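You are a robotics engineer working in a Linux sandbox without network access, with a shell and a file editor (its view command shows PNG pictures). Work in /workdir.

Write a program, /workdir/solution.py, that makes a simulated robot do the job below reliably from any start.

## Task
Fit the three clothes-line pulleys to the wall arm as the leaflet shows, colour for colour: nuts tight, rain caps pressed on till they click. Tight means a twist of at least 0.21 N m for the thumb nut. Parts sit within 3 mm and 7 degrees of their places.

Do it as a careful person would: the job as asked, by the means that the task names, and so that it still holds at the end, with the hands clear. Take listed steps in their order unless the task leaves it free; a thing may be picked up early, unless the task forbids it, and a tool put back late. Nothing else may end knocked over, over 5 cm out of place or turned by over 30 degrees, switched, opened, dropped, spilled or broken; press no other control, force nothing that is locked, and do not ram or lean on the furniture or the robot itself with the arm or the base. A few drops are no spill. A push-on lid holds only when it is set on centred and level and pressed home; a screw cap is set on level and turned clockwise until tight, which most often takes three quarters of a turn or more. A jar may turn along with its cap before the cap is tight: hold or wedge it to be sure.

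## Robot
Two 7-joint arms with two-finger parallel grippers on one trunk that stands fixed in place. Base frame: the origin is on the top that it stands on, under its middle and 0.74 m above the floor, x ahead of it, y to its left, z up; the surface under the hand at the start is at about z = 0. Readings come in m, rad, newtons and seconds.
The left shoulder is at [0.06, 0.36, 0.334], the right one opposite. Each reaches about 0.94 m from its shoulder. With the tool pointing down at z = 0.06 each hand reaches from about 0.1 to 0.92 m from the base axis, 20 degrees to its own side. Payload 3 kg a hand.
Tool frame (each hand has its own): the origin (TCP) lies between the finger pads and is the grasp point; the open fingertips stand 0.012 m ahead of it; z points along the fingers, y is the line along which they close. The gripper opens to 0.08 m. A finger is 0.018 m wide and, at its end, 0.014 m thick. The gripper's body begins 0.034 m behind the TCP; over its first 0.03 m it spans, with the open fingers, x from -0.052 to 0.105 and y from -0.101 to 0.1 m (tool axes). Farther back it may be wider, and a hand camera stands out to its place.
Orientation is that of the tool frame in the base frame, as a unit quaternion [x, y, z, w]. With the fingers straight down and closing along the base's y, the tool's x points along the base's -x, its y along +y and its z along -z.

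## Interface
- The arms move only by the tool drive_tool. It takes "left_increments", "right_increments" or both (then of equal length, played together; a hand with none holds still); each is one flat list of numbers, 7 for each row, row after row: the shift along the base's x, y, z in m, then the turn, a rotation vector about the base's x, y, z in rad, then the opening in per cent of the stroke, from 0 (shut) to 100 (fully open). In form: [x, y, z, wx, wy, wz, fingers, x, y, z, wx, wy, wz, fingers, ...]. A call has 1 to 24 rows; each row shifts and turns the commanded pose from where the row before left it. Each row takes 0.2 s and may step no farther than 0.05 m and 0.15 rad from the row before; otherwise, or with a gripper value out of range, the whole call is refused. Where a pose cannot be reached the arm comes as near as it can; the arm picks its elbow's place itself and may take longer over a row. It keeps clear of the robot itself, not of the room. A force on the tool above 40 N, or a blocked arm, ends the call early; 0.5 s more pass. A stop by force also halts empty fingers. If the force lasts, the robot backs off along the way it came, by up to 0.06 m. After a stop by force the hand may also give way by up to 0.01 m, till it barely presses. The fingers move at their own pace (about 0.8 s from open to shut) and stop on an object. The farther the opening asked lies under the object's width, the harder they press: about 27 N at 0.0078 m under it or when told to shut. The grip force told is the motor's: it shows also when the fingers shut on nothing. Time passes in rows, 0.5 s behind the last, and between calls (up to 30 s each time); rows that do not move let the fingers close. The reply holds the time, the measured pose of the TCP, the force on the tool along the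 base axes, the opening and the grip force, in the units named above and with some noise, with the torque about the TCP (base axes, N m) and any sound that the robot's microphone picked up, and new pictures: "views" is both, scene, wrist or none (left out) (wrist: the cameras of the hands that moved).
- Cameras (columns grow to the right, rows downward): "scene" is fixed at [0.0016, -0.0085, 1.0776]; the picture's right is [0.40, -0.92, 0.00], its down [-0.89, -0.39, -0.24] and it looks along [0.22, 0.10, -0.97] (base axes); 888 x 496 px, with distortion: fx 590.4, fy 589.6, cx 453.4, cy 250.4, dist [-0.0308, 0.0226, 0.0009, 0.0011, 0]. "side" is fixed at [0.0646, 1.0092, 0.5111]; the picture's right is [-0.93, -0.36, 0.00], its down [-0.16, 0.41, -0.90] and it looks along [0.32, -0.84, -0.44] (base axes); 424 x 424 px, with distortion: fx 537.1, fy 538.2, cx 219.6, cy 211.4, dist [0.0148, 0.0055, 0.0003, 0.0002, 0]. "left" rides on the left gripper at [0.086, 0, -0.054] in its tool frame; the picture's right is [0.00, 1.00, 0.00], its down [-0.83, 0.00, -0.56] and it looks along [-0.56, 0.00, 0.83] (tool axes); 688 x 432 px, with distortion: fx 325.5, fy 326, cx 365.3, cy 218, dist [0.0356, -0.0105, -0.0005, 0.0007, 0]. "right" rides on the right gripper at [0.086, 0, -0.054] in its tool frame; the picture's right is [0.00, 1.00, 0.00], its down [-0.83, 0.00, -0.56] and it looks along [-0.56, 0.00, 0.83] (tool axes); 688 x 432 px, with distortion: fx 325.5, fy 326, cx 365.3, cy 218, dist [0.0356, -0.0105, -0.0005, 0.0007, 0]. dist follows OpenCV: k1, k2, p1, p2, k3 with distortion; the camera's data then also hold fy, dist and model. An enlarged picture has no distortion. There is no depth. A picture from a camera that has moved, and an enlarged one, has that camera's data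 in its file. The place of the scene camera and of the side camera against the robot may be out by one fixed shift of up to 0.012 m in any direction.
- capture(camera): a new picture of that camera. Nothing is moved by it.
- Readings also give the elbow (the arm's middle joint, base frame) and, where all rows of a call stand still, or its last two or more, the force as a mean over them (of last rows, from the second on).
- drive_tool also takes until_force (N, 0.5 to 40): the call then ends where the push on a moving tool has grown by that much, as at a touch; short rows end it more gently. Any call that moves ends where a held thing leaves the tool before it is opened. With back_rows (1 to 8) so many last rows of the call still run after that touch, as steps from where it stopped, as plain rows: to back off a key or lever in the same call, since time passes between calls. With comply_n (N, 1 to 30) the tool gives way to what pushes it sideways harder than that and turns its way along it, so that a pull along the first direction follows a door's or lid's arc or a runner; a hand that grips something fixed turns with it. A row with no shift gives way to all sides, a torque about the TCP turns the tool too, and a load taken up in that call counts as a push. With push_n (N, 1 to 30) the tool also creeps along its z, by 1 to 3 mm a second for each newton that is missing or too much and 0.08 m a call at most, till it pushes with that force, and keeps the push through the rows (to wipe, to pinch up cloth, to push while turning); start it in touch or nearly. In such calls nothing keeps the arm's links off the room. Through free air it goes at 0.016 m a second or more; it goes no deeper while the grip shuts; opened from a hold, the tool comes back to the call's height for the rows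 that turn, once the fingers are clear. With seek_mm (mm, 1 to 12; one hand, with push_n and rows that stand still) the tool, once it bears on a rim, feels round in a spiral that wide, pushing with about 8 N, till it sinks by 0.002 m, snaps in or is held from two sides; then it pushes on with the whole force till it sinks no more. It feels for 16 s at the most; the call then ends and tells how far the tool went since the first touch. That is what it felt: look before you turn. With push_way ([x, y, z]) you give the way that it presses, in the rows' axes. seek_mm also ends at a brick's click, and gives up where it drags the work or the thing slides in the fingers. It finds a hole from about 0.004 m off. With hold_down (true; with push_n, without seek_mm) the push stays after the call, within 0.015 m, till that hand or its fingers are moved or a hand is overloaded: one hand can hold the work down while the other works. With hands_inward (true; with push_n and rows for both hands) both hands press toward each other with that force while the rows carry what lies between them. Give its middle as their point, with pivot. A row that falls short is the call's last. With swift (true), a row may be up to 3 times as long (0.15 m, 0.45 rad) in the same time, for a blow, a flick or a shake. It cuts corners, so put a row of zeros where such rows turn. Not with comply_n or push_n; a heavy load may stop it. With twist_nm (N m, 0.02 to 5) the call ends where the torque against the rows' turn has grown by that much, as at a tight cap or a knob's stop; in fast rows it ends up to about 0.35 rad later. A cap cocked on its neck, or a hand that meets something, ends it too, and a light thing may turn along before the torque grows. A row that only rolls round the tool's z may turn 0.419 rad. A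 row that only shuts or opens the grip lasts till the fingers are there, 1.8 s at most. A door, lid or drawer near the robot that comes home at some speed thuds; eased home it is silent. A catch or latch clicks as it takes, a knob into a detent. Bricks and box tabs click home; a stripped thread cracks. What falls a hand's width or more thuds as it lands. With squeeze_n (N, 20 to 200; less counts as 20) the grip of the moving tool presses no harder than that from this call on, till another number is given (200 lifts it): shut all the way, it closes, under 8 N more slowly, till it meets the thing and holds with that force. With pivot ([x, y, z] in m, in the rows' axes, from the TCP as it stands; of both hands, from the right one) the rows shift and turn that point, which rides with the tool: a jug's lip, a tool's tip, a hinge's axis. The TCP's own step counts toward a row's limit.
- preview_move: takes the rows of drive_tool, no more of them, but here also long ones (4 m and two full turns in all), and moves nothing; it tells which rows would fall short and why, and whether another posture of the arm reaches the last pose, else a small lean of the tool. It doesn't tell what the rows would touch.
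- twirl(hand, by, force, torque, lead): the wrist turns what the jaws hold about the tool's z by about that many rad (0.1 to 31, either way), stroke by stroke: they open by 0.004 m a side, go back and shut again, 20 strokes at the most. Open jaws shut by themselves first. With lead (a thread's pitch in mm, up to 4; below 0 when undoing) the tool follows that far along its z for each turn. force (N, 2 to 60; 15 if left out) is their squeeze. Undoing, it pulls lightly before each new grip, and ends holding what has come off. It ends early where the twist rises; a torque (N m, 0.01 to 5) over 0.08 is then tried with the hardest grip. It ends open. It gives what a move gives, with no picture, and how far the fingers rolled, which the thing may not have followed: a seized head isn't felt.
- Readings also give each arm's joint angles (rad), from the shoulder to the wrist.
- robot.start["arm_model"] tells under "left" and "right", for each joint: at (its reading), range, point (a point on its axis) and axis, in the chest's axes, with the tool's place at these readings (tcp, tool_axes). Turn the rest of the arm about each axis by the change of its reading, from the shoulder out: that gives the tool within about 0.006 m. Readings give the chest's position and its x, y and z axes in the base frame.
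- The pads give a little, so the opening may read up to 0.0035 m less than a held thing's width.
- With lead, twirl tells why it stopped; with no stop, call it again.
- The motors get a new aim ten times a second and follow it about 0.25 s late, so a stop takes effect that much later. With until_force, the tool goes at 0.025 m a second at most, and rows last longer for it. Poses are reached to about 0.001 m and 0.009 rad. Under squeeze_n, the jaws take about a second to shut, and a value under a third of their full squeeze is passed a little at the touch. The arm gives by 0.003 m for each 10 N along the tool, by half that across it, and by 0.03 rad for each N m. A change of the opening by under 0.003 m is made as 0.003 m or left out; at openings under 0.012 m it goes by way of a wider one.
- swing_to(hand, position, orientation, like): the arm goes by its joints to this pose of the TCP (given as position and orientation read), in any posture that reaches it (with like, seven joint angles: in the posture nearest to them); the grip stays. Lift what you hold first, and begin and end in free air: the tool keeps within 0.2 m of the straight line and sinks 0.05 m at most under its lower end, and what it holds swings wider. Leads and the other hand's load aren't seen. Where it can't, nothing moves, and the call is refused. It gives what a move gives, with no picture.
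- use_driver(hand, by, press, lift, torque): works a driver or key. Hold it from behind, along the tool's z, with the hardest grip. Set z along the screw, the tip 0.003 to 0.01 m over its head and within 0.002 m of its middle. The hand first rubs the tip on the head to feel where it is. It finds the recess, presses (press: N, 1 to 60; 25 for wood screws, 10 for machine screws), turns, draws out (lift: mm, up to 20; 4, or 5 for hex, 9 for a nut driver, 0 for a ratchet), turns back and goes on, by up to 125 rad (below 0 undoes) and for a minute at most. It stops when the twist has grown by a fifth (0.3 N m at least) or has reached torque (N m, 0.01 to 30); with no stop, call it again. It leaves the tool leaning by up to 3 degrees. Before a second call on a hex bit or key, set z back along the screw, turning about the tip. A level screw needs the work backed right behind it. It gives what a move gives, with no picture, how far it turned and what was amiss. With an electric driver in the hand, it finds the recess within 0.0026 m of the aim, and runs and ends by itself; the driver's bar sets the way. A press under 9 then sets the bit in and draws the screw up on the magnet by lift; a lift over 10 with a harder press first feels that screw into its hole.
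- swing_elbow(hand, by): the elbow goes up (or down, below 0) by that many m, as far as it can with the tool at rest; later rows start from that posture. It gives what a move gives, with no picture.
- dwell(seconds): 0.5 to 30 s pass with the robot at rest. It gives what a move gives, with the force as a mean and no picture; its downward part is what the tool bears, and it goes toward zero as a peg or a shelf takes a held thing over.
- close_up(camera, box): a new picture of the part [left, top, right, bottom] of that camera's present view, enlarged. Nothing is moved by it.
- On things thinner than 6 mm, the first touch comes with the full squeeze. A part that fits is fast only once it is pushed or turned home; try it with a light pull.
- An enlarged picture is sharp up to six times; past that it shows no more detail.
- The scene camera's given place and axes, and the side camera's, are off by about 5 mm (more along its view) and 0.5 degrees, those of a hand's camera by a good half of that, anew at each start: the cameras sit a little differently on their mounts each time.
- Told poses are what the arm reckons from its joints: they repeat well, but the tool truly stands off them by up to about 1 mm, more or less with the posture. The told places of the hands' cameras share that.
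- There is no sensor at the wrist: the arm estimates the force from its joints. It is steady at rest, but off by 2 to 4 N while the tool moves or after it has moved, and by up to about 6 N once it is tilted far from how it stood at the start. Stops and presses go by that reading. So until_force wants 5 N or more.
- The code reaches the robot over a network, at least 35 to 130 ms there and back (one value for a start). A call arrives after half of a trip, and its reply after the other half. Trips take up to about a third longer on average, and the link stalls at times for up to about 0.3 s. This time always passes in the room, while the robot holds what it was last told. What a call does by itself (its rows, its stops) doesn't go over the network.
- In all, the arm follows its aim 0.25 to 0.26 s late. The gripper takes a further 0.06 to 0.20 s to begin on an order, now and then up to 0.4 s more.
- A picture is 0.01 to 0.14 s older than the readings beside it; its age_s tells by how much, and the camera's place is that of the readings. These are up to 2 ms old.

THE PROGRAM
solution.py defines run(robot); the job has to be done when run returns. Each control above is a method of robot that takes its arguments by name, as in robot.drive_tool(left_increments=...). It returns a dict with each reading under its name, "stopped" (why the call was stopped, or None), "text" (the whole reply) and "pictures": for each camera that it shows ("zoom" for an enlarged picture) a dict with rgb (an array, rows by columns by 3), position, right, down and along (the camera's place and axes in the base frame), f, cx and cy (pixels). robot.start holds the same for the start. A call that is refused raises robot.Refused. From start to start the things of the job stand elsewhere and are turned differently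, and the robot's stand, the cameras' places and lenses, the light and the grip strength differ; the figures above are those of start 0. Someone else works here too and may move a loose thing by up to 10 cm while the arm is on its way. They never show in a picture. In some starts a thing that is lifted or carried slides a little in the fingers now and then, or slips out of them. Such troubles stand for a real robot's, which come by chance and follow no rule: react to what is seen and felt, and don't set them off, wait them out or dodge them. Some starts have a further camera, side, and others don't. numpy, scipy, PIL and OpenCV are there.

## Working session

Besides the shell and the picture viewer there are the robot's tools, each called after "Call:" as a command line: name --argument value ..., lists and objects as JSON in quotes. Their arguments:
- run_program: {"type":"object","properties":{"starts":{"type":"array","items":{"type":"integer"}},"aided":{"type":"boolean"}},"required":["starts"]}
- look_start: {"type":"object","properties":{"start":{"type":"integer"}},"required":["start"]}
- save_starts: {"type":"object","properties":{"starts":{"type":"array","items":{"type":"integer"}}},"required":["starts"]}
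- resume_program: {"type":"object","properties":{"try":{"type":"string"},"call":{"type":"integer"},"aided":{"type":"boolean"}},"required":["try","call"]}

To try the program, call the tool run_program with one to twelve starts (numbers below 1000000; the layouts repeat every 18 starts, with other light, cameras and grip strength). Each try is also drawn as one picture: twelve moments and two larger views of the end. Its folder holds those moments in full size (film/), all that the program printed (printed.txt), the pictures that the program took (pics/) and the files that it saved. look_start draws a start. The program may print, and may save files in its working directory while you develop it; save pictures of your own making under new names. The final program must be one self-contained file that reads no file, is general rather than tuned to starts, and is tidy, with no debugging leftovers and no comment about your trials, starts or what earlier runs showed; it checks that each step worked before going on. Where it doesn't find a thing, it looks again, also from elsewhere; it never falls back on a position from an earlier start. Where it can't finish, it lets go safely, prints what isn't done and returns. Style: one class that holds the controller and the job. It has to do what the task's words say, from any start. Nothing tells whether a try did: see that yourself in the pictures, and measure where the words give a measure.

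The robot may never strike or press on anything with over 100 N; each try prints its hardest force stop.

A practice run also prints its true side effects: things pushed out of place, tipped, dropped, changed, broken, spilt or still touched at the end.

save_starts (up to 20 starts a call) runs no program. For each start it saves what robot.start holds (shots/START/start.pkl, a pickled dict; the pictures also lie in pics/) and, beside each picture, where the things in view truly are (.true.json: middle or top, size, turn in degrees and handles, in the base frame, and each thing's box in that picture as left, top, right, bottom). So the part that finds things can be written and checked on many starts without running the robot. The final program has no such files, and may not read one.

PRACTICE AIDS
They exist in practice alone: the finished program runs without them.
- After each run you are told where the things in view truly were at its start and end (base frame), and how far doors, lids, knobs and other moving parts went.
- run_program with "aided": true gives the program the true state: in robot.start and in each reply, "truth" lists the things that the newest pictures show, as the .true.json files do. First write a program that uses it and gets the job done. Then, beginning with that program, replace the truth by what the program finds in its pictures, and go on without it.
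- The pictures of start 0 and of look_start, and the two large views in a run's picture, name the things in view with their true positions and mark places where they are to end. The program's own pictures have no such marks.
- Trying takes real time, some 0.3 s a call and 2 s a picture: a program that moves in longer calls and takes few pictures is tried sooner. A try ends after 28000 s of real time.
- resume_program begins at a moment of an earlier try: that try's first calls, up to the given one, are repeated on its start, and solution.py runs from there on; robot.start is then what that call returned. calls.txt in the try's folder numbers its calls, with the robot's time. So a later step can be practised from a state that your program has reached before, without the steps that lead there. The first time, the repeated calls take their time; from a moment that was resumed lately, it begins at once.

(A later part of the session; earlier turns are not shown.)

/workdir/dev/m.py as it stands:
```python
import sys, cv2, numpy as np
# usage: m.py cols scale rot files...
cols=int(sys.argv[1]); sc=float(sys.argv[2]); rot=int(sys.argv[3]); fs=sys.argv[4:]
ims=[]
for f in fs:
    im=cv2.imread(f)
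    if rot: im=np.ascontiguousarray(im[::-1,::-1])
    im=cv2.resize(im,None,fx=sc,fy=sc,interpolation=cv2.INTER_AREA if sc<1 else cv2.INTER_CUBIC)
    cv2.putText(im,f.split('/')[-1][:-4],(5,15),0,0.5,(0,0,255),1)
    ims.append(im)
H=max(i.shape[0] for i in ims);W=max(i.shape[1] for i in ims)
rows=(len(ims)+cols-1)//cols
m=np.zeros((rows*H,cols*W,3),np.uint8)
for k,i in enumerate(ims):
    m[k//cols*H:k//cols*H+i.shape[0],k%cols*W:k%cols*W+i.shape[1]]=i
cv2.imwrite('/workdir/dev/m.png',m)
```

View /workdir/runs/003_start3/film.png

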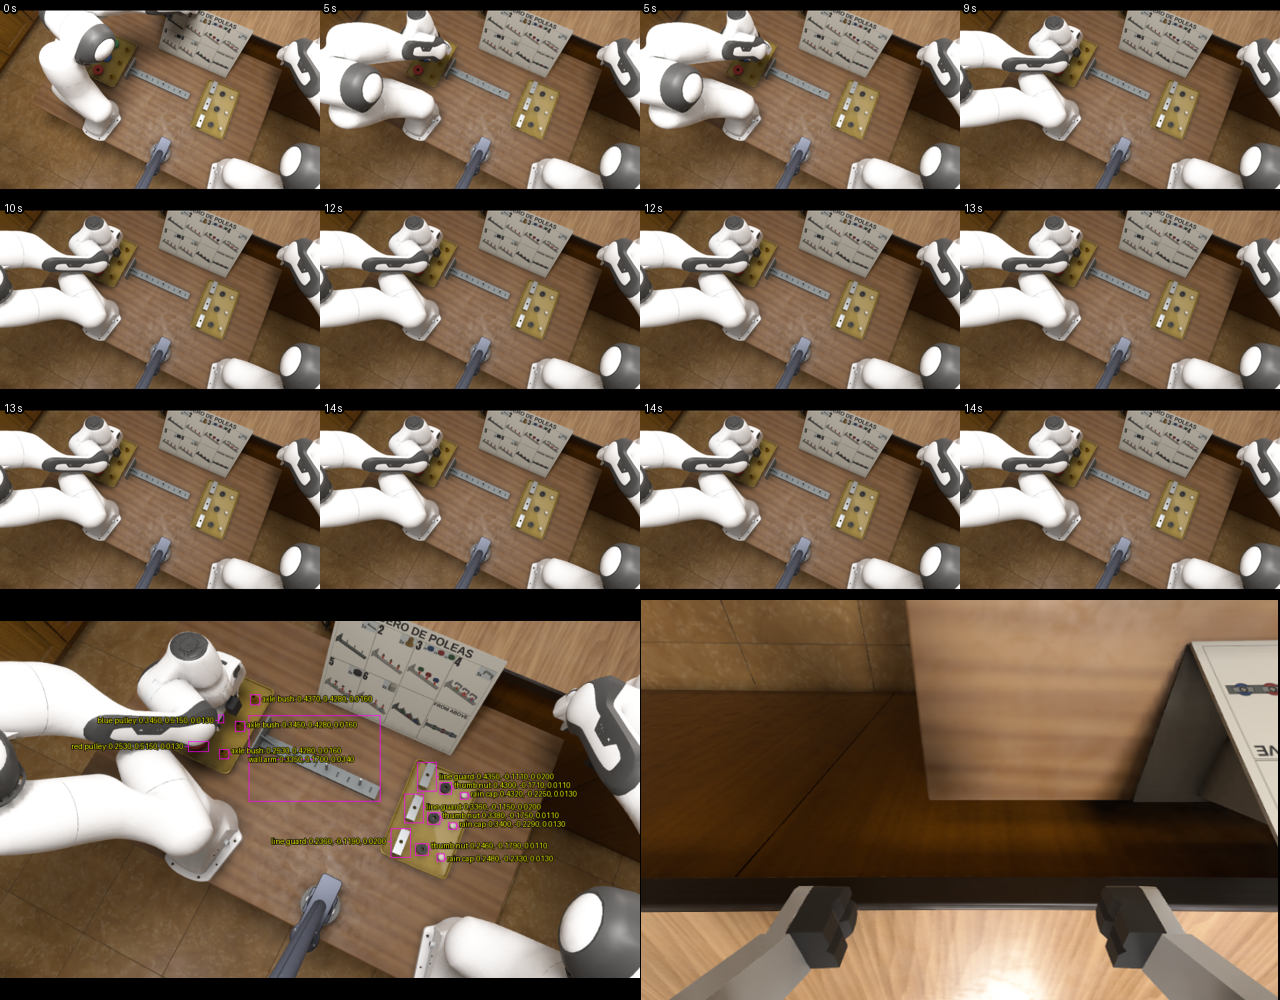

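```bash
cd /workdir; cat > dev/kin.py <<'EOF'
import numpy as np, pickle
from scipy.spatial.transform import Rotation as R
def unit(v): return v/np.linalg.norm(v,axis=-1,keepdims=True)
def fk(m,q,chest=np.array([0,0,.334])):
    Rm=np.eye(3);t=np.zeros(3);P=[];A=[]
    for p,a,q0,qq in zip(m['point'],m['axis'],m['at'],q):
        p=np.array(p);a=unit(np.array(a))
        P.append(Rm@p+t+chest);A.append(Rm@a)
        r=R.from_rotvec(a*(qq-q0)).as_matrix()
        t=t+Rm@(p-r@p);Rm=Rm@r
    return np.array(P),np.array(A),Rm@np.array(m['tcp'])+t+chest,Rm@np.array(m['tool_axes']).T
if __name__=='__main__':
    np.set_printoptions(precision=4,suppress=True)
    for s in (0,3):
      d=pickle.load(open(f'/workdir/shots/{s}/start.pkl','rb'))
      for h in ('left','right'):
        m=d['arm_model'][h]
        P,A,t,Rm=fk(m,np.zeros(7));print(h);print(np.hstack([P,A]));print(t,Rm.T.round(3).tolist())
    P,A,t,Rm=fk(d['arm_model']['left'],[0.539,-0.663,-1.11,3.032,-0.991,0.716,-1.18]);print(np.hstack([P,A]),t)
EOF
python3 dev/kin.py; python3 dev/m.py 2 1.5 0 runs/003_start3/pics/$(ls runs/003_start3/pics | grep side.png | tail -1) runs/003_start3/pics/$(ls runs/003_start3/pics | grep scene.png | tail -1); ls runs/003_start3/pics | head -30
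```

```text
left
[[ 0.06    0.36    0.334   0.      0.     -1.    ]
 [ 0.06    0.36    0.334  -0.      1.      0.    ]
 [ 0.06    0.36    0.6501  0.0001  0.0001 -1.    ]
 [ 0.1425  0.36    0.65   -0.      1.      0.0001]
 [ 0.06    0.3599  1.034   0.0001  0.0001 -1.    ]
 [ 0.06    0.3599  1.034   0.0001  1.      0.0001]
 [-0.028   0.3599  1.1409  0.0001  0.0001 -1.    ]]
[-0.028   0.3599  1.2409] [[1.0, -0.0, 0.0], [0.0, 1.0, 0.0], [-0.0, -0.0, 1.0]]
right
[[ 0.06   -0.36    0.334   0.      0.      1.    ]
 [ 0.06   -0.36    0.334  -0.0001  1.      0.    ]
 [ 0.06   -0.36    0.65   -0.      0.      1.    ]
 [ 0.1425 -0.36    0.6501  0.      1.      0.    ]
 [ 0.06   -0.36    1.0341 -0.0001 -0.      1.    ]
 [ 0.06   -0.36    1.0341  0.      1.      0.    ]
 [-0.028  -0.36    1.141   0.     -0.      1.    ]]
[-0.028 -0.36   1.241] [[1.0, -0.0, -0.0], [0.0, 1.0, 0.0], [0.0, -0.0, 1.0]]
left
[[ 0.06    0.36    0.334   0.      0.     -1.    ]
 [ 0.06    0.36    0.334   0.      1.      0.    ]
 [ 0.06    0.36    0.6501 -0.0001  0.     -1.    ]
 [ 0.1425  0.36    0.6501  0.0001  1.      0.    ]
 [ 0.06    0.36    1.0341  0.      0.     -1.    ]
 [ 0.06    0.36    1.0341  0.      1.      0.0001]
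 [-0.028   0.3599  1.1411  0.      0.0001 -1.    ]]
[-0.028   0.3599  1.2411] [[1.0, -0.0, 0.0], [0.0, 1.0, 0.0], [-0.0, -0.0, 1.0]]
right
[[ 0.06   -0.36    0.334   0.      0.      1.    ]
 [ 0.06   -0.36    0.334   0.      1.      0.    ]
 [ 0.06   -0.36    0.6501  0.     -0.      1.    ]
 [ 0.1425 -0.36    0.6501 -0.0001  1.     -0.    ]
 [ 0.0599 -0.36    1.0341 -0.0001 -0.      1.    ]
 [ 0.0599 -0.36    1.0341 -0.      1.      0.    ]
 [-0.0281 -0.36    1.1411 -0.0001 -0.      1.    ]]
[-0.0281 -0.36    1.2411] [[1.0, -0.0, 0.0], [0.0, 1.0, 0.0], [-0.0, -0.0, 1.0]]
[[ 0.06    0.36    0.334   0.      0.     -1.    ]
 [ 0.06    0.36    0.334   0.5133  0.8582  0.    ]
 [-0.1069  0.4598  0.5831  0.5281 -0.3158 -0.7882]
 [-0.0442  0.5084  0.6057 -0.3776  0.7441 -0.5512]
 [ 0.247   0.4637  0.3459 -0.6083  0.2494  0.7535]
 [ 0.247   0.4637  0.3459  0.3772  0.9261 -0.0021]
 [ 0.3285  0.4302  0.239  -0.0005  0.0025  1.    ]] [0.3286 0.43   0.139 ]
000_left.json
000_left.png
000_right.json
000_right.png
000_scene.json
000_scene.png
000_side.json
000_side.png
006_left.json
006_left.png
006_scene.json
006_scene.png
007_left.json
007_left.png
007_scene.json
007_scene.png
009_left.json
009_left.png
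009_scene.json
009_scene.png
010_left.json
010_left.png
010_scene.json
010_scene.png
011_left.json
011_left.png
011_scene.json
011_scene.png
012_left.json
012_left.png
```

View /workdir/dev/m.png

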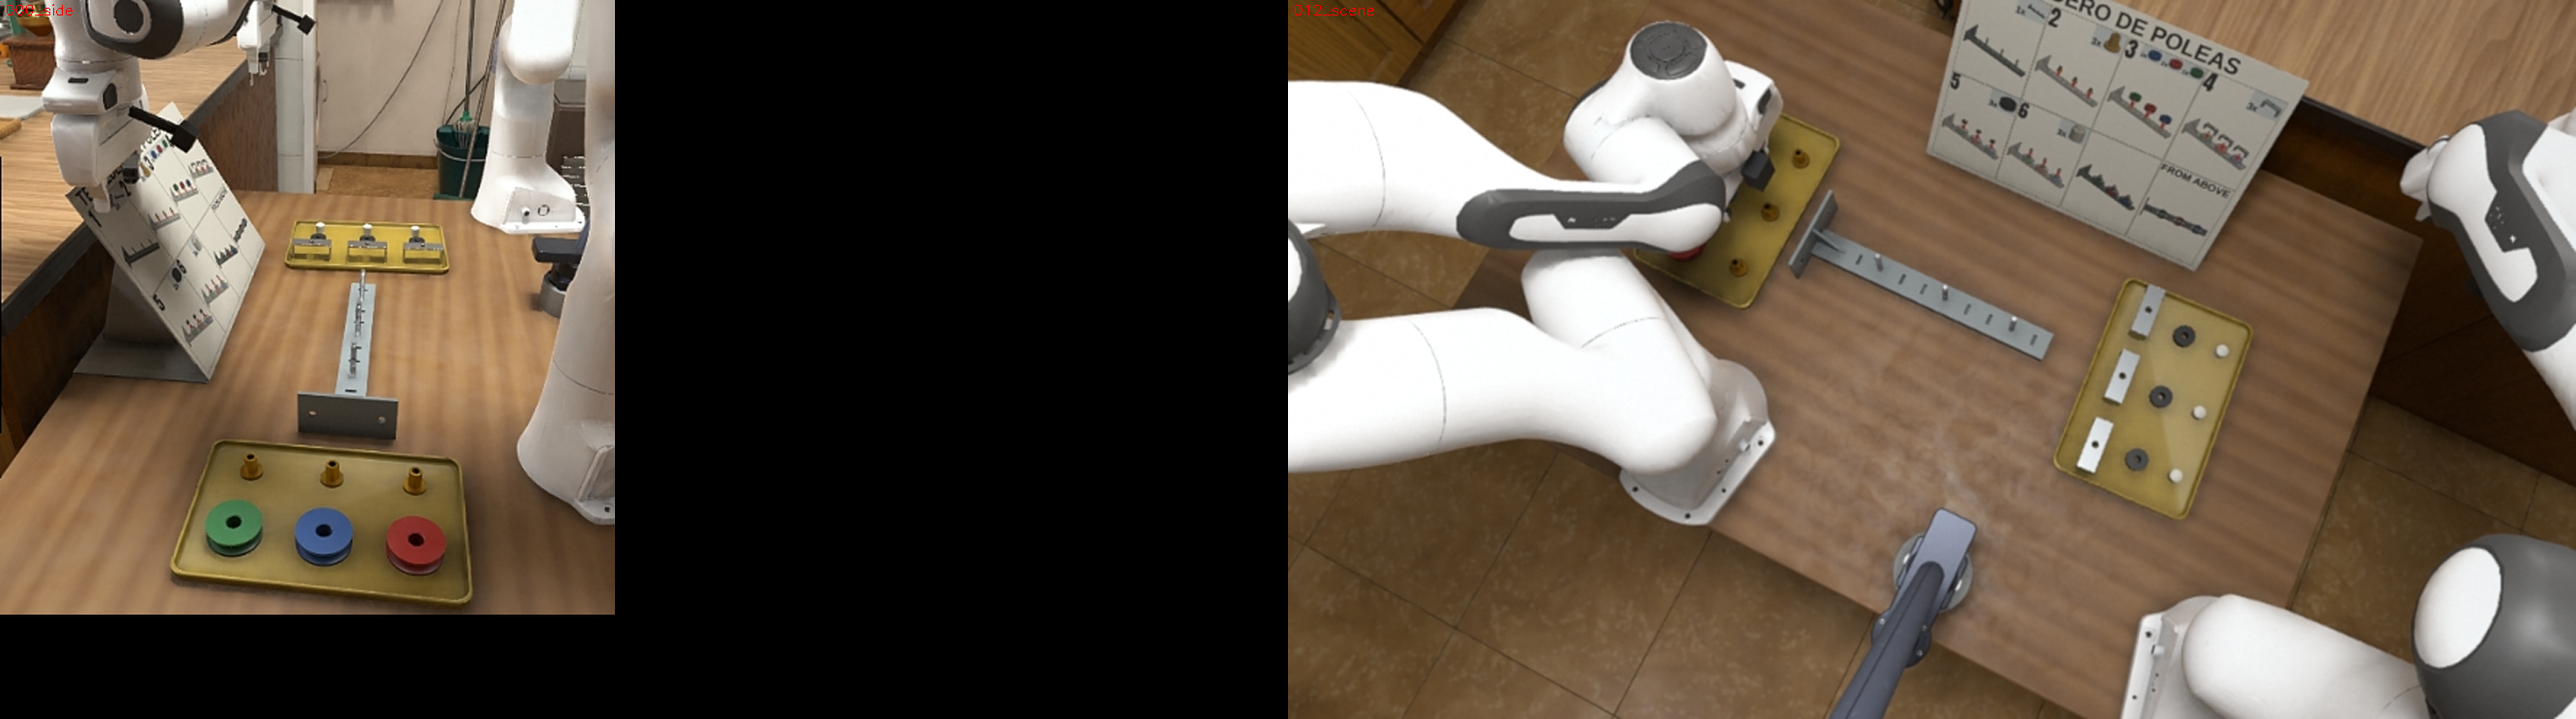

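```bash
cd /workdir; cat > dev/ik.py <<'EOF'
import numpy as np, pickle
from scipy.spatial.transform import Rotation as R
def ry(a):
    a=np.asarray(a,float);c,s=np.cos(a),np.sin(a);o=np.zeros(a.shape+(3,3));o[...,0,0]=c;o[...,0,2]=s;o[...,1,1]=1;o[...,2,0]=-s;o[...,2,2]=c;return o
def rz(a):
    a=np.asarray(a,float);c,s=np.cos(a),np.sin(a);o=np.zeros(a.shape+(3,3));o[...,0,0]=c;o[...,0,1]=-s;o[...,2,2]=1;o[...,1,0]=s;o[...,1,1]=c;return o
LO=np.array([-2.862,-1.728,-2.862,0.105,-2.862,-0.576,-3.648]);HI=np.array([2.862,1.728,2.862,3.037,2.862,3.124,2.077])
SH={'left':np.array([.06,.36,.334]),'right':np.array([.06,-.36,.334])}
SG={'left':np.array([-1,1,-1,1,-1,1,-1.]),'right':np.ones(7)}
def ik(h,p,Rt,n=96):
    q7=np.linspace(LO[6],HI[6],n)*SG[h][6]
    R6=Rt@rz(-q7);W=p-R6@np.array([-.088,0,.207]);v=SH[h]-W;d=np.linalg.norm(v,axis=1)
    l1,l2=np.hypot(.0825,.316),np.hypot(.0825,.384)
    c=(d*d-l1*l1-l2*l2)/(2*l1*l2);ok=np.abs(c)<1
    q4=np.arccos(np.clip(c,-1,1))+np.arctan2(.0825,.316)+np.arctan2(.0825,.384)
    a=ry(-q4)@np.array([-.0825,0,-.316])+[.0825,0,-.384]
    b=np.einsum('nji,nj->ni',R6,v);s5=-b[:,1]/a[:,0];ok&=np.abs(s5)<=1
    out=[]
    for q5 in (np.arcsin(np.clip(s5,-1,1)),np.pi-np.arcsin(np.clip(s5,-1,1))):
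        q5=(q5+np.pi)%(2*np.pi)-np.pi
        q6=np.arctan2(a[:,0]*np.cos(q5),a[:,2])-np.arctan2(b[:,0],b[:,2]);q6=(q6+1.8)%(2*np.pi)-1.8
        R3=R6@ry(-q6)@rz(-q5)@ry(-q4)
        for sg in (1,-1):
            q2=sg*np.arccos(np.clip(R3[:,2,2],-1,1));q1=np.arctan2(sg*R3[:,1,2],sg*R3[:,0,2]);q3=np.arctan2(sg*R3[:,2,1],-sg*R3[:,2,0])
            out.append(np.stack([q1,q2,q3,q4,q5,q6,q7],1)[ok]*SG[h])
    q=np.vstack(out)
    return q[np.all((q>LO)&(q<HI),1)]
def frames(h,q):
    q=np.atleast_2d(q)*SG[h];n=len(q)
    R1=rz(q[:,0]);R2=R1@ry(q[:,1]);R3=R2@rz(q[:,2]);R4=R3@ry(q[:,3]);R5=R4@rz(q[:,4]);R6=R5@ry(q[:,5]);R7=R6@rz(q[:,6])
    S=np.tile(SH[h],(n,1));E=S+R3@np.array([.0825,0,.316]);W=E+R4@np.array([-.0825,0,.384]);T=W+R6@np.array([-.088,0,.207])
    return [(S,R1),(S,R2),(E,R3),(E,R4),(W,R5),(W,R6),(T,R7)]
def tool(yaw,lean):
    return rz(np.radians(yaw))@ry(np.radians(lean))@np.diag([-1,1,-1.])
if __name__=='__main__':
    np.set_printoptions(precision=2,suppress=True,linewidth=150)
    q=np.array([0.539,-0.663,-1.11,3.032,-0.991,0.716,-1.18]);T,Rt=frames('left',q)[-1];print(T)
    s=ik('left',T[0],Rt[0],400);print(s[np.argmin(np.abs(s-q).sum(1))], np.abs(frames('left',s)[-1][0]-T).max())
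    for r in (.14,.18,.21,.25,.28,.31):
      for z in (.025,.11):
        s=ik('left',np.array([.06+r,.36,z]),tool(0,0),200)
        mg=np.minimum(s-LO,HI-s).min(1);print(r,z,len(s),s[np.argmax(mg)] if len(s) else None)
EOF
python3 dev/ik.py
```

```text
[[0.33 0.43 0.14]]
[ 0.54 -0.66 -1.11  3.03 -0.99  0.72 -1.18] 4.440892098500626e-16
0.14 0.025 49 [ 0.33  0.25 -0.09  2.95  2.77  0.06 -2.53]
0.14 0.11 28 [-2.45  0.19  2.61  3.01  2.83 -0.32 -2.67]
0.18 0.025 102 [ 0.2   0.28  0.02  2.85  2.66 -0.01 -2.44]
0.18 0.11 102 [-1.87  0.16  2.05  2.9   2.71 -0.35 -2.55]
0.21 0.025 131 [ 0.08  0.31  0.13  2.77  2.58 -0.07 -2.38]
0.21 0.11 88 [-1.45  0.17  1.62  2.81  2.66 -0.38 -2.53]
0.25 0.025 253 [-0.08  0.36  0.27  2.66  2.49 -0.16 -2.32]
0.25 0.11 70 [-0.99  0.19  1.12  2.67  2.71 -0.42 -2.61]
0.28 0.025 228 [-0.17  0.42  0.33  2.56  2.51 -0.23 -2.38]
0.28 0.11 110 [-0.74  0.23  0.86  2.57  2.74 -0.45 -2.67]
0.31 0.025 211 [-0.22  0.47  0.36  2.46  2.55 -0.29 -2.47]
0.31 0.11 171 [ 1.94  1.25 -1.54  2.87  1.51  1.26 -0.91]
```

```bash
cd /workdir; (sed -n '1,/^if __name__/p' dev/ik.py | head -n -1; cat <<'EOF'
def run(robot):
    np.set_printoptions(precision=2,suppress=True,linewidth=150)
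    st=dict(robot.start)
    def show(tag,hand,r):
        st.update(r);print(tag,'->',r[hand+'_position'],np.array(r[hand+'_joint angles']),r['stopped'],r['time'],[l for l in r['text'].split('\n') if not l.startswith(('left_','right_','chest','time')) and 'allow' not in l])
    def go(hand,p,Rm,g=100,**kw):
        p0=np.array(st[hand+'_position']);R0=R.from_quat(st[hand+'_orientation'])
        d=np.array(p)-p0;w=(R.from_matrix(Rm)*R0.inv()).as_rotvec()
        n=int(max(np.linalg.norm(d)/0.02,np.linalg.norm(w)/0.13,1))+1
        rw=[list(d/n)+list(w/n)+[g]]*n+[[0]*6+[g]]
        for i in range(0,len(rw),24):
            r=robot.drive_tool(**{hand+'_increments':[float(x) for row in rw[i:i+24] for x in row]},**kw)
        show('  go %s'%np.round(p,3).tolist(),hand,r)
    def swing(hand,p,Rm,flip):
        s=ik(hand,np.array(p),Rm,200)
        s=s[(np.abs(s[:,4])>1.57)==flip]
        s=s[np.abs(s[:,2])<1.6]
        if not len(s): print('no ik',p);return False
        mg=np.minimum(s-LO,HI-s).min(1);q=s[np.argmax(np.minimum(mg,.2)-.05*np.abs(s[:,2]))]
        try: r=robot.swing_to(hand=hand,position=[float(x) for x in p],orientation=[float(x) for x in R.from_matrix(Rm).as_quat()],like=[float(x) for x in q])
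        except robot.Refused as e:
            print('refused',np.round(p,3).tolist(),q,e);return False
        show('swing %s %s'%(np.round(p,3).tolist(),q),hand,r);return True
    go('left',[0.42,0.22,0.33],tool(0,0))
    go('left',[0.42,0.42,0.2],tool(0,0))
    a=np.radians(20)
    for yaw in (200,20):
      for rr in (.28,.25,.21,.18,.16,.14):
        p=np.array([.06+rr*np.cos(a),.36+rr*np.sin(a),0.12])
        if swing('left',p,tool(yaw,0),True):
            go('left',p-[0,0,.065],tool(yaw,0),views='both' if rr<.2 else 'none')
            go('left',p,tool(yaw,0))
    swing('left',[0.42,0.42,0.2],tool(0,0),False)
EOF
) > solution.py
```

```text
(no output)
```

Call:
run_program --starts '[3]' --aided true

```text
start 3: the program ran to its end; ended at 57 s after 27 calls; force stops 0; side effects: none; picture: runs/004_start3/film.png
truly, at the start (base frame, m): wall arm middle [0.335, 0.17, 0.034], turned -90.0 degrees; axle bush middle [0.253, 0.428, 0.016], turned -90.0 degrees; green pulley middle [0.437, 0.515, 0.013], turned -90.0 degrees; line guard middle [0.236, -0.119, 0.02], turned 2.0 degrees; axle bush middle [0.345, 0.428, 0.016], turned -90.0 degrees; red pulley middle [0.253, 0.515, 0.013], turned -90.0 degrees; line guard middle [0.336, -0.115, 0.02], turned 2.0 degrees; axle bush middle [0.437, 0.428, 0.016], turned -90.0 degrees; blue pulley middle [0.345, 0.515, 0.013], turned -90.0 degrees; line guard middle [0.435, -0.111, 0.02], turned 2.0 degrees; thumb nut middle [0.246, -0.179, 0.011], turned -88.0 degrees; rain cap middle [0.248, -0.233, 0.013], turned -88.0 degrees; thumb nut middle [0.338, -0.175, 0.011], turned -88.0 degrees; rain cap middle [0.34, -0.229, 0.013], turned -88.0 degrees; thumb nut middle [0.43, -0.171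, 0.011], turned -88.0 degrees; rain cap middle [0.432, -0.225, 0.013], turned -88.0 degrees
truly, at the end (base frame, m): wall arm middle [0.335, 0.17, 0.034], turned -90.0 degrees; axle bush middle [0.253, 0.428, 0.016], turned -90.0 degrees; green pulley middle [0.437, 0.515, 0.013], turned -90.0 degrees; line guard middle [0.236, -0.119, 0.02], turned 2.0 degrees; axle bush middle [0.345, 0.428, 0.016], turned -90.0 degrees; red pulley middle [0.253, 0.515, 0.013], turned -90.0 degrees; line guard middle [0.336, -0.115, 0.02], turned 2.0 degrees; axle bush middle [0.437, 0.428, 0.016], turned -90.0 degrees; blue pulley middle [0.345, 0.515, 0.013], turned -90.0 degrees; line guard middle [0.435, -0.111, 0.02], turned 2.0 degrees; thumb nut middle [0.246, -0.179, 0.011], turned -88.0 degrees; rain cap middle [0.248, -0.233, 0.013], turned -88.0 degrees; thumb nut middle [0.338, -0.175, 0.011], turned -88.0 degrees; rain cap middle [0.34, -0.229, 0.013], turned -88.0 degrees; thumb nut middle [0.43, -0.171, 0.011], turned -88.0 degrees; rain cap middle [0.432, -0.225, 0.013], turned -88.0 degrees
  1.31  2.68  2.69 -0.45  0.55] None 18.4 []
swing [0.257, 0.432, 0.12] [-1.85 -0.18  1.34  2.8  -2.7  -0.41 -0.57] -> [0.257, 0.4318, 0.1194] [-1.86 -0.18  1.35  2.81 -2.68 -0.42 -0.6 ] None 26.3 []
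  go [0.257, 0.432, 0.055] -> [0.2579, 0.4321, 0.06] [-2.85 -0.21  2.21  2.89 -2.18 -0.21 -1.23] None 27.9 ["left hand out of reach, approached as far as the arm can: row 4 (row 4: the arm would meet the robot's body; short by 0.004 m and 0.0 rad)"]
  go [0.257, 0.432, 0.12] -> [0.257, 0.4313, 0.1205] [-1.88 -0.23  1.34  2.82 -2.59 -0.44 -0.7 ] None 29.4 []
refused [0.229, 0.422, 0.12] [ 0.77 -0.2  -0.95  2.9   2.72 -0.39  0.58] it found no way there; nothing moved
refused [0.21, 0.415, 0.12] [ 0.51 -0.21 -0.69  2.95  2.78 -0.37  0.52] it found no way there; nothing moved
refused [0.192, 0.408, 0.12] [ 0.29 -0.24 -0.48  3.01  2.83 -0.36  0.47] it found no way there; nothing moved
swing [0.323, 0.456, 0.12] [-1.19  0.21  0.95  2.57  2.76 -0.48 -2.7 ] -> [0.3234, 0.4553, 0.1201] [-1.23  0.22  1.01  2.58  2.72 -0.48 -2.65] None 37.4 []
  go [0.323, 0.456, 0.055] -> [0.323, 0.4558, 0.0551] [-0.84  0.36  0.68  2.61  2.37 -0.33 -2.24] None 38.9 []
  go [0.323, 0.456, 0.12] -> [0.3229, 0.4558, 0.1195] [-1.22  0.23  1.    2.57  2.71 -0.49 -2.64] None 40.5 []
swing [0.295, 0.446, 0.12] [-1.49  0.18  1.27  2.67  2.73 -0.45 -2.64] -> [0.295, 0.4459, 0.12] [-1.51  0.2   1.29  2.67  2.71 -0.45 -2.63] None 41.7 []
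  go [0.295, 0.446, 0.055] -> [0.2951, 0.4452, 0.0556] [-0.88  0.3   0.77  2.74  2.24 -0.28 -2.05] None 43.3 []
  go [0.295, 0.446, 0.12] -> [0.2947, 0.4452, 0.1194] [-1.52  0.2   1.32  2.68  2.68 -0.45 -2.58] None 44.8 []
swing [0.257, 0.432, 0.12] [ 1.15 -0.18 -1.34  2.81  2.69 -0.42 -2.55] -> [0.2573, 0.4318, 0.1199] [ 1.16 -0.22 -1.32  2.83  2.59 -0.43 -2.43] None 49.9 []
  go [0.257, 0.432, 0.055] -> [0.2576, 0.432, 0.055] [ 2.19 -0.23 -2.23  2.9   2.11 -0.2  -1.82] None 51.5 []
  go [0.257, 0.432, 0.12] -> [0.2571, 0.4316, 0.12] [ 1.18 -0.24 -1.32  2.83  2.55 -0.44 -2.38] None 53.0 []
refused [0.229, 0.422, 0.12] [ 0.78 -0.2  -0.95  2.9   2.71 -0.39 -2.55] it found no way there; nothing moved
refused [0.21, 0.415, 0.12] [ 0.52 -0.21 -0.69  2.95  2.77 -0.37 -2.61] it found no way there; nothing moved
refused [0.192, 0.408, 0.12] [ 0.3  -0.24 -0.48  3.01  2.83 -0.36 -2.67] it found no way there; nothing moved
swing [0.42, 0.42, 0.2] [-0.17 -0.33  0.    2.81  0.    0.66 -0.17] -> [0.4203, 0.4197, 0.1996] [-0.14 -0.33 -0.03  2.81 -0.01  0.66 -0.15] None 57.3 []
```

```bash
cd /workdir; sed -n '1,/^if __name__/p' dev/ik.py | head -n -1 > dev/head.py; cat >> dev/head.py <<'EOF'
class X:
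    def __init__(s,robot):
        s.r=robot;s.st=dict(robot.start);s.n=0;s.g={'left':100,'right':100}
        np.set_printoptions(precision=4,suppress=True,linewidth=150)
    def show(s,tag,hand,r):
        s.st.update(r);print(tag,'->',r[hand+'_position'],'F',r[hand+'_contact_force'],'T',r[hand+'_wrist_torque'],'gap',r[hand+'_finger_gap'],r[hand+'_gripper_force'],np.round(r[hand+'_joint angles'],2).tolist(),r['stopped'],r['time'],[l for l in r['text'].split('\n') if not l.startswith(('left_','right_','chest','time')) and 'allow' not in l])
    def go(s,hand,p,Rm=None,g=None,step=.03,rest=2,**kw):
        if g is not None: s.g[hand]=g
        g=s.g[hand]
        p0=np.array(s.st[hand+'_position']);R0=R.from_quat(s.st[hand+'_orientation'])
        d=np.array(p)-p0;w=np.zeros(3) if Rm is None else (R.from_matrix(Rm)*R0.inv()).as_rotvec()
        n=int(max(np.linalg.norm(d)/step,np.linalg.norm(w)/0.13))+1
        rw=[list(d/n)+list(w/n)+[g]]*n+[[0]*6+[g]]*rest
        for i in range(0,len(rw),24):
            r=s.r.drive_tool(**{hand+'_increments':[float(x) for row in rw[i:i+24] for x in row]},**kw)
        s.show('go %s'%np.round(p,4).tolist(),hand,r);return r
    def grip(s,hand,g,**kw):
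        s.g[hand]=g
        r=s.r.drive_tool(**{hand+'_increments':([0.]*6+[float(g)])*3},**kw);s.show('grip %s'%g,hand,r)
    def snap(s,hand,tag,box=None):
        r=s.r.capture(camera=hand) if box is None else s.r.close_up(camera=hand,box=[int(b) for b in box])
        pic=r['pictures'][hand if box is None else 'zoom']
        d={k:v for k,v in r.items() if k!='pictures'};d.update({k:v for k,v in s.st.items() if k not in d and k!='pictures'});d['pic']=pic;d['hand']=hand;d['box']=box
        pickle.dump(d,open('%03d_%s.pkl'%(s.n,tag),'wb'));s.n+=1
        if s.n<3: print(r.keys(),r['text'])
    def zoom(s,hand,tag,P,size):
        p0=np.array(s.st[hand+'_position']);R0=R.from_quat(s.st[hand+'_orientation']).as_matrix()
        v=R0.T@(np.array(P)-p0)-[.086,0,-.054]
        c=np.array([[0,1,0],[-.8262,0,-.5633],[-.5633,0,.8262]])@v
        u=c[:2]/c[2]*325.5+[365.3,218];h=size/c[2]*325.5/2;w=h*688/432
        u=np.clip(u,[w,h],[688-w,432-h])
        s.snap(hand,tag,[u[0]-w,u[1]-h,u[0]+w,u[1]+h])
EOF
(cat dev/head.py; cat <<'EOF'
def run(robot):
    x=X(robot)
    x.go('left',[0.42,0.3,0.33],tool(0,0))
    x.go('left',[0.40,0.50,0.3],tool(0,0))
    h='right'
    x.go(h,[0.40,-0.25,0.3],tool(0,0))
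    x.go(h,[0.25,0.08,0.14],tool(0,0))
    for g in (100,60,25,0):
        x.grip(h,g);x.snap(h,'fing%d'%g)
        if g: 
            c=365.3-g*1.55
            x.snap(h,'fingL%d'%g,[c-130,305,c+70,431]);c=365.3+g*1.55;x.snap(h,'fingR%d'%g,[c-70,305,c+130,431])
        else: x.snap(h,'fingC',[265,305,465,431])
    x.grip(h,100)
    for yaw,lean,p in ((0,0,[.335,.14,.13]),(45,0,[.335,.14,.13]),(90,0,[.335,.14,.13]),(135,0,[.335,.14,.13]),(-45,0,[.335,.14,.13]),(-90,0,[.335,.14,.13]),(0,0,[.335,.05,.10]),(0,0,[.335,.23,.10]),(0,0,[.335,.14,.10]),(0,25,[.335,.14,.11]),(0,25,[.335,.17,.2]),(0,-15,[.335,.14,.10])):
        x.go(h,p,tool(yaw,lean),rest=4);x.snap(h,'arm')
        x.zoom(h,'armz',[.335,min(p[1],.23),.035],.1)
    x.go(h,[.38,-.1,.14],tool(0,0))
    for yaw,lean,p in ((0,0,[.435,-.111,.06]),(60,0,[.435,-.111,.06]),(90,0,[.435,-.111,.06]),(90,30,[.435,-.111,.07]),(0,-15,[.435,-.111,.07])):
        x.go(h,p,tool(yaw,lean),rest=4);x.snap(h,'guard');x.zoom(h,'guardz',[.435,-.111,.02],.07)
    for yaw,lean,p in ((0,0,[.43,-.2,.06]),(90,0,[.43,-.171,.06]),(0,30,[.43,-.2,.07])):
        x.go(h,p,tool(yaw,lean),rest=4);x.snap(h,'nut');x.zoom(h,'nutz',[.43,-.171,.011],.04);x.zoom(h,'capz',[.432,-.225,.011],.04)
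    h='left'
    for yaw,lean,p in ((0,0,[.437,.47,.06]),(-60,0,[.437,.47,.06]),(0,30,[.437,.47,.07])):
        x.go(h,p,tool(yaw,lean),rest=4);x.snap(h,'bush');x.zoom(h,'bushz',[.437,.428,.015],.045);x.zoom(h,'pulz',[.437,.515,.013],.07)
    x.go(h,[.42,.45,.12],tool(10,25))
    a=np.radians(20)
    for rr,lean in ((.28,15),(.25,15),(.21,25),(.18,35),(.16,40),(.14,45),(.13,50)):
        x.go(h,[.06+rr*np.cos(a),.36+rr*np.sin(a),.07],tool(20,lean))
EOF
) > solution.py
```

```text
(no output)
```

Call:
run_program --starts '[3]' --aided true

```text
start 3: the program ran to its end; ended at 105 s after 105 calls; force stops 0; side effects: none; picture: runs/005_start3/film.png
truly, at the start (base frame, m): wall arm middle [0.335, 0.17, 0.034], turned -90.0 degrees; axle bush middle [0.253, 0.428, 0.016], turned -90.0 degrees; green pulley middle [0.437, 0.515, 0.013], turned -90.0 degrees; line guard middle [0.236, -0.119, 0.02], turned 2.0 degrees; axle bush middle [0.345, 0.428, 0.016], turned -90.0 degrees; red pulley middle [0.253, 0.515, 0.013], turned -90.0 degrees; line guard middle [0.336, -0.115, 0.02], turned 2.0 degrees; axle bush middle [0.437, 0.428, 0.016], turned -90.0 degrees; blue pulley middle [0.345, 0.515, 0.013], turned -90.0 degrees; line guard middle [0.435, -0.111, 0.02], turned 2.0 degrees; thumb nut middle [0.246, -0.179, 0.011], turned -88.0 degrees; rain cap middle [0.248, -0.233, 0.013], turned -88.0 degrees; thumb nut middle [0.338, -0.175, 0.011], turned -88.0 degrees; rain cap middle [0.34, -0.229, 0.013], turned -88.0 degrees; thumb nut middle [0.43, -0.171, 0.011], turned -88.0 degrees; rain cap middle [0.432, -0.225, 0.013], turned -88.0 degrees
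truly, at the end (base frame, m): wall arm middle [0.335, 0.17, 0.034], turned -90.0 degrees; axle bush middle [0.253, 0.428, 0.016], turned -90.0 degrees; green pulley middle [0.437, 0.515, 0.013], turned -90.0 degrees; line guard middle [0.236, -0.119, 0.02], turned 2.0 degrees; axle bush middle [0.345, 0.428, 0.016], turned -90.0 degrees; red pulley middle [0.253, 0.515, 0.013], turned -90.0 degrees; line guard middle [0.336, -0.115, 0.02], turned 2.0 degrees; axle bush middle [0.437, 0.428, 0.016], turned -90.0 degrees; blue pulley middle [0.345, 0.515, 0.013], turned -90.0 degrees; line guard middle [0.435, -0.111, 0.02], turned 2.0 degrees; thumb nut middle [0.246, -0.179, 0.011], turned -88.0 degrees; rain cap middle [0.248, -0.233, 0.013], turned -88.0 degrees; thumb nut middle [0.338, -0.175, 0.011], turned -88.0 degrees; rain cap middle [0.34, -0.229, 0.013], turned -88.0 degrees; thumb nut middle [0.43, -0.171, 0.011], turned -88.0 degrees; rain cap middle [0.432, -0.225, 0.013], turned -88.0 degrees
e 69.7 []
go [0.435, -0.111, 0.07] -> [0.435, -0.1108, 0.0693] F [0.6, 0.7, 2.0] T [-0.19, 0.11, 0.03] gap 0.0801 0.1 [1.49, 0.43, -0.65, 2.59, 0.92, 0.06, -0.01] None 73.9 []
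go [0.43, -0.2, 0.06] -> [0.4297, -0.1999, 0.0598] F [-0.4, -1.2, -0.2] T [0.1, 0.07, 0.11] gap 0.0801 0.0 [1.34, 0.35, -0.76, 2.64, 0.82, 0.34, -0.18] None 76.0 []
go [0.43, -0.171, 0.06] -> [0.4304, -0.1712, 0.0598] F [0.5, 0.0, 0.8] T [-0.02, -0.09, 0.05] gap 0.0801 0.1 [1.07, 0.29, -0.49, 2.64, 0.5, 0.28, -1.46] None 80.1 []
go [0.43, -0.2, 0.07] -> [0.43, -0.1996, 0.0706] F [-0.3, -1.2, -1.6] T [0.21, 0.09, -0.05] gap 0.0801 0.0 [1.18, 0.5, -0.81, 2.32, 0.6, 1.09, -0.11] None 84.3 []
go [0.437, 0.47, 0.06] -> [0.4368, 0.4701, 0.0594] F [-1.5, 1.0, -0.3] T [-0.11, -0.17, 0.18] gap 0.0801 0.0 [-0.04, 0.22, -0.2, 2.73, 0.2, 0.21, -0.43] None 87.6 []
go [0.437, 0.47, 0.06] -> [0.437, 0.4699, 0.0607] F [-0.4, 0.1, -0.9] T [0.07, 0.08, 0.02] gap 0.0801 0.1 [-0.28, 0.21, -0.0, 2.73, 0.01, 0.2, -1.34] None 90.9 []
go [0.437, 0.47, 0.07] -> [0.4371, 0.4698, 0.0699] F [-1.6, -0.3, 0.1] T [0.13, 0.08, 0.21] gap 0.0801 0.1 [0.02, 0.34, -0.24, 2.38, -0.04, 0.95, -0.2] None 94.2 []
go [0.42, 0.45, 0.12] -> [0.4193, 0.4498, 0.1198] F [-1.4, 0.2, -1.6] T [0.25, 0.18, 0.1] gap 0.0801 0.2 [0.03, 0.12, -0.26, 2.51, 0.0, 0.95, -0.07] None 95.7 []
go [0.3231, 0.4558, 0.07] -> [0.3234, 0.4557, 0.0704] F [-0.4, -0.4, 0.5] T [0.28, 0.17, 0.02] gap 0.0801 0.0 [-0.03, 0.0, -0.32, 2.92, 0.0, 0.48, 0.0] None 97.5 []
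go [0.2949, 0.4455, 0.07] -> [0.296, 0.4453, 0.0701] F [-0.3, 0.6, -0.6] T [-0.05, 0.11, 0.01] gap 0.0801 0.1 [-0.04, -0.06, -0.32, 3.0, -0.05, 0.45, 0.04] None 98.8 []
go [0.2573, 0.4318, 0.07] -> [0.2564, 0.4322, 0.0701] F [0.3, 1.1, -0.3] T [0.1, 0.23, 0.12] gap 0.0801 0.0 [-0.05, -0.07, -0.32, 3.01, -0.05, 0.64, 0.03] None 100.2 []
go [0.2291, 0.4216, 0.07] -> [0.2298, 0.422, 0.0695] F [0.9, 0.1, 0.9] T [0.11, 0.27, 0.25] gap 0.0801 0.0 [-0.04, -0.02, -0.32, 2.98, -0.01, 0.79, 0.0] None 101.5 []
go [0.2104, 0.4147, 0.07] -> [0.2102, 0.4145, 0.0701] F [-0.4, -1.5, 0.2] T [0.36, 0.31, 0.28] gap 0.0801 0.0 [-0.04, -0.0, -0.31, 2.98, -0.0, 0.87, 0.0] None 102.7 []
go [0.1916, 0.4079, 0.07] -> [0.1916, 0.4079, 0.07] F [0.4, 0.4, -0.4] T [0.1, 0.26, 0.37] gap 0.0801 0.1 [-0.04, 0.02, -0.31, 2.98, 0.01, 0.92, -0.02] None 103.8 []
go [0.1822, 0.4045, 0.07] -> [0.1823, 0.4046, 0.0703] F [-1.1, -0.6, -1.3] T [0.11, 0.28, 0.13] gap 0.0801 0.0 [-0.03, 0.08, -0.3, 2.95, 0.03, 0.99, -0.03] None 104.9 []
```

```bash
cd /workdir; ls runs/005_start3 | tr '\n' ' '; head -c 1500 runs/005_start3/printed.txt; cat > dev/pk.py <<'EOF'
import sys,pickle,cv2,numpy as np,glob
def load(f): return pickle.load(open(f,'rb'))
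def mont(ims,cols,out='/workdir/dev/m.png',names=None,sc=1):
    ims=[cv2.resize(np.ascontiguousarray(i),None,fx=sc,fy=sc,interpolation=cv2.INTER_AREA if sc<1 else cv2.INTER_CUBIC) for i in ims]
    H=max(i.shape[0] for i in ims);W=max(i.shape[1] for i in ims)
    rows=(len(ims)+cols-1)//cols
    m=np.zeros((rows*H,cols*W,3),np.uint8)
    for k,i in enumerate(ims):
        if names: cv2.putText(i,str(names[k]),(5,15),0,0.5,(255,0,0),1)
        m[k//cols*H:k//cols*H+i.shape[0],k%cols*W:k%cols*W+i.shape[1]]=i
    cv2.imwrite(out,m[...,::-1])
if __name__=='__main__':
    fs=sys.argv[3:]
    mont([load(f)['pic']['rgb'] for f in fs],int(sys.argv[1]),names=[f.split('/')[-1] for f in fs],sc=float(sys.argv[2]))
EOF
cd runs/005_start3; python3 ../../dev/pk.py 2 1 *fingL100* *fingR100* *fingR25* *fingC*
```

```text
000_fing100.pkl 001_fingL100.pkl 002_fingR100.pkl 003_fing60.pkl 004_fingL60.pkl 005_fingR60.pkl 006_fing25.pkl 007_fingL25.pkl 008_fingR25.pkl 009_fing0.pkl 010_fingC.pkl 011_arm.pkl 012_armz.pkl 013_arm.pkl 014_armz.pkl 015_arm.pkl 016_armz.pkl 017_arm.pkl 018_armz.pkl 019_arm.pkl 020_armz.pkl 021_arm.pkl 022_armz.pkl 023_arm.pkl 024_armz.pkl 025_arm.pkl 026_armz.pkl 027_arm.pkl 028_armz.pkl 029_arm.pkl 030_armz.pkl 031_arm.pkl 032_armz.pkl 033_arm.pkl 034_armz.pkl 035_guard.pkl 036_guardz.pkl 037_guard.pkl 038_guardz.pkl 039_guard.pkl 040_guardz.pkl 041_guard.pkl 042_guardz.pkl 043_guard.pkl 044_guardz.pkl 045_nut.pkl 046_nutz.pkl 047_capz.pkl 048_nut.pkl 049_nutz.pkl 050_capz.pkl 051_nut.pkl 052_nutz.pkl 053_capz.pkl 054_bush.pkl 055_bushz.pkl 056_pulz.pkl 057_bush.pkl 058_bushz.pkl 059_pulz.pkl 060_bush.pkl 061_bushz.pkl 062_pulz.pkl calls.txt film film.png pics printed.txt solution.py go [0.42, 0.3, 0.33] -> [0.4196, 0.3004, 0.3301] F [0.0, 0.1, -1.4] T [0.11, 0.09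, 0.06] gap 0.0801 0.1 [0.1, -0.57, 0.05, 2.63, 0.03, 1.08, 0.14] None 2.8 []
go [0.4, 0.5, 0.3] -> [0.3999, 0.4997, 0.3006] F [-0.9, -1.1, -0.1] T [0.02, -0.15, 0.11] gap 0.0801 0.0 [-0.12, -0.54, -0.26, 2.67, -0.16, 1.0, -0.26] None 5.1 []
go [0.4, -0.25, 0.3] -> [0.4004, -0.25, 0.3005] F [0.9, 0.0, 0.7] T [-0.06, 0.03, 0.12] gap 0.0801 0.2 [0.15, -0.57, 0.16, 2.7, 0.1, 1.0, 0.23] None 7.5 []
go [0.25, 0.08, 0.14] -> [0.2504, 0.0806, 0.1392] F [-0.6, 0.5, -0.3] T [-0.05, -0.24, 0.08] gap 0.0801 0.1 [0.42, 0.19, 0.71, 2.46, -0.24, 0.55, 1.34] None 11.2 []
grip 100 -> [0.2505, 0.0805, 0.1393] F [-0.6, 0.4, -0.2] T [-0.03, -0.25, 0.08] gap 0.0801 0.0 [0.42, 0.19, 0.71, 2.46, -0.24, 0.55, 1.34] None 12.4 []
dict_keys(['stopped', 'text', 'taken', 'truth', 'pictures']) taken
dict_keys(['stopped', 'text', '3.48 times; it has an f, cx and cy of its own', 'truth', 'pictures']) 3.48 times; it has an f, cx and cy of its own
grip 60 -> [0.2505, 0.0805, 0.1393] F [-0.6, 0.4, -0.3] T [-0.04, -0.25, 0.08] gap 0.048 0.1 [0.42, 0.19, 0.71, 2.46, -0.24, 0.55, 1.34] None 14.1 []
grip 25 -> [0.2505, 0.0805, 0.1392] F [-0.5, 0.4, -0.3] T [-0.01, -0.23, 0.08] gap 0.02 0.2 [0.42, 0.19, 0.71, 2.46, -0.24, 0.55, 1.34] None 15.8 []
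grip 0 -> [0.2505, 0.0805, 0.1392] F [-0.5, 0.4, -0.2] T [-0.03, -0.21, 0.09] gap 0.0 33.8 [0.42, 0.19, 0.71, 2.46, -0.24, 0.55, 1.34] None 17.5 []
grip 100 -> [0.2505, 0.0805, 0.1391] F [-0.
```

View /workdir/dev/m.png

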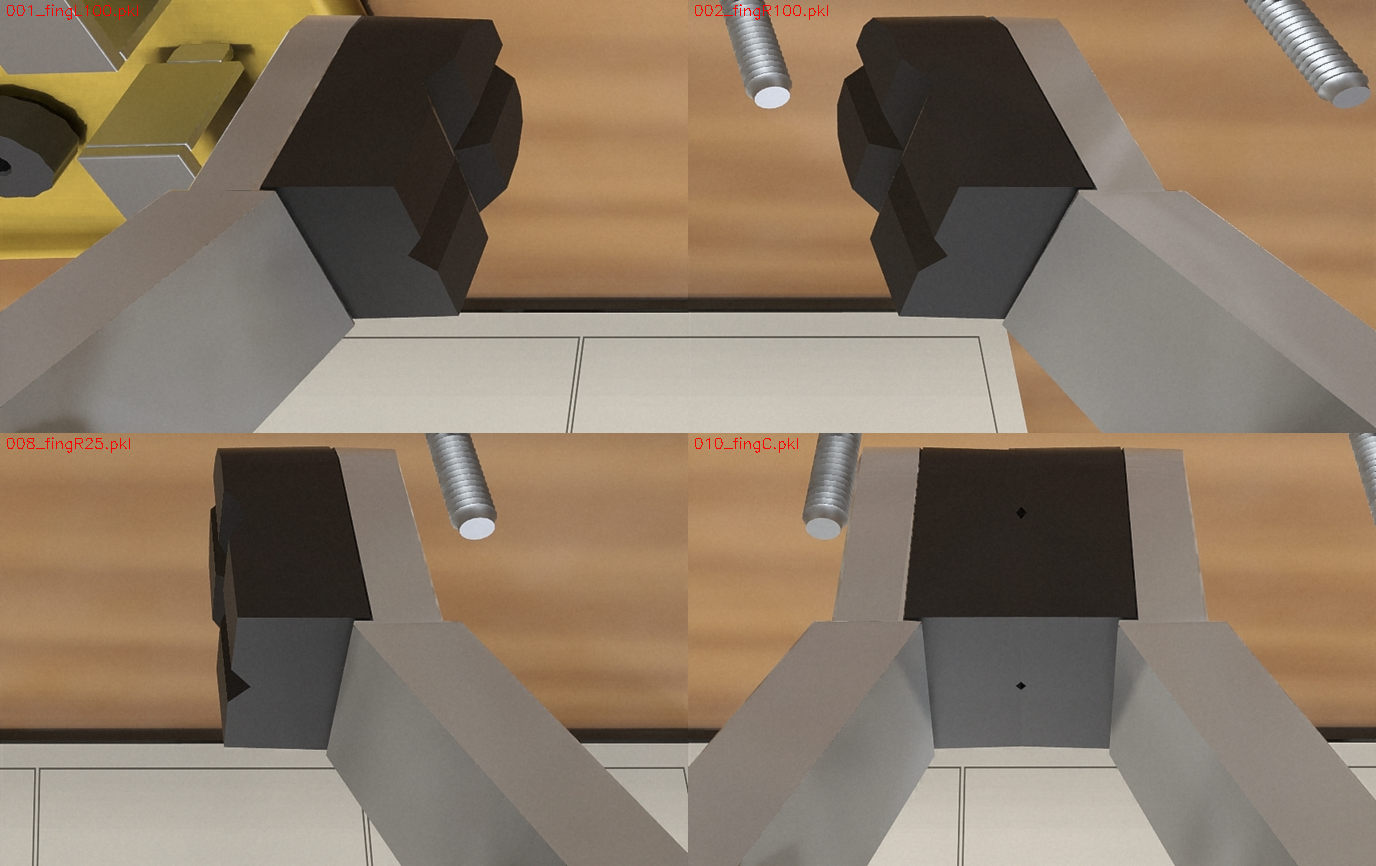

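```bash
cd /workdir/runs/005_start3; python3 ../../dev/pk.py 3 0.9 028* 030* 018* 036* 040* 042* 044* 053* 047*
```

```text
(no output)
```

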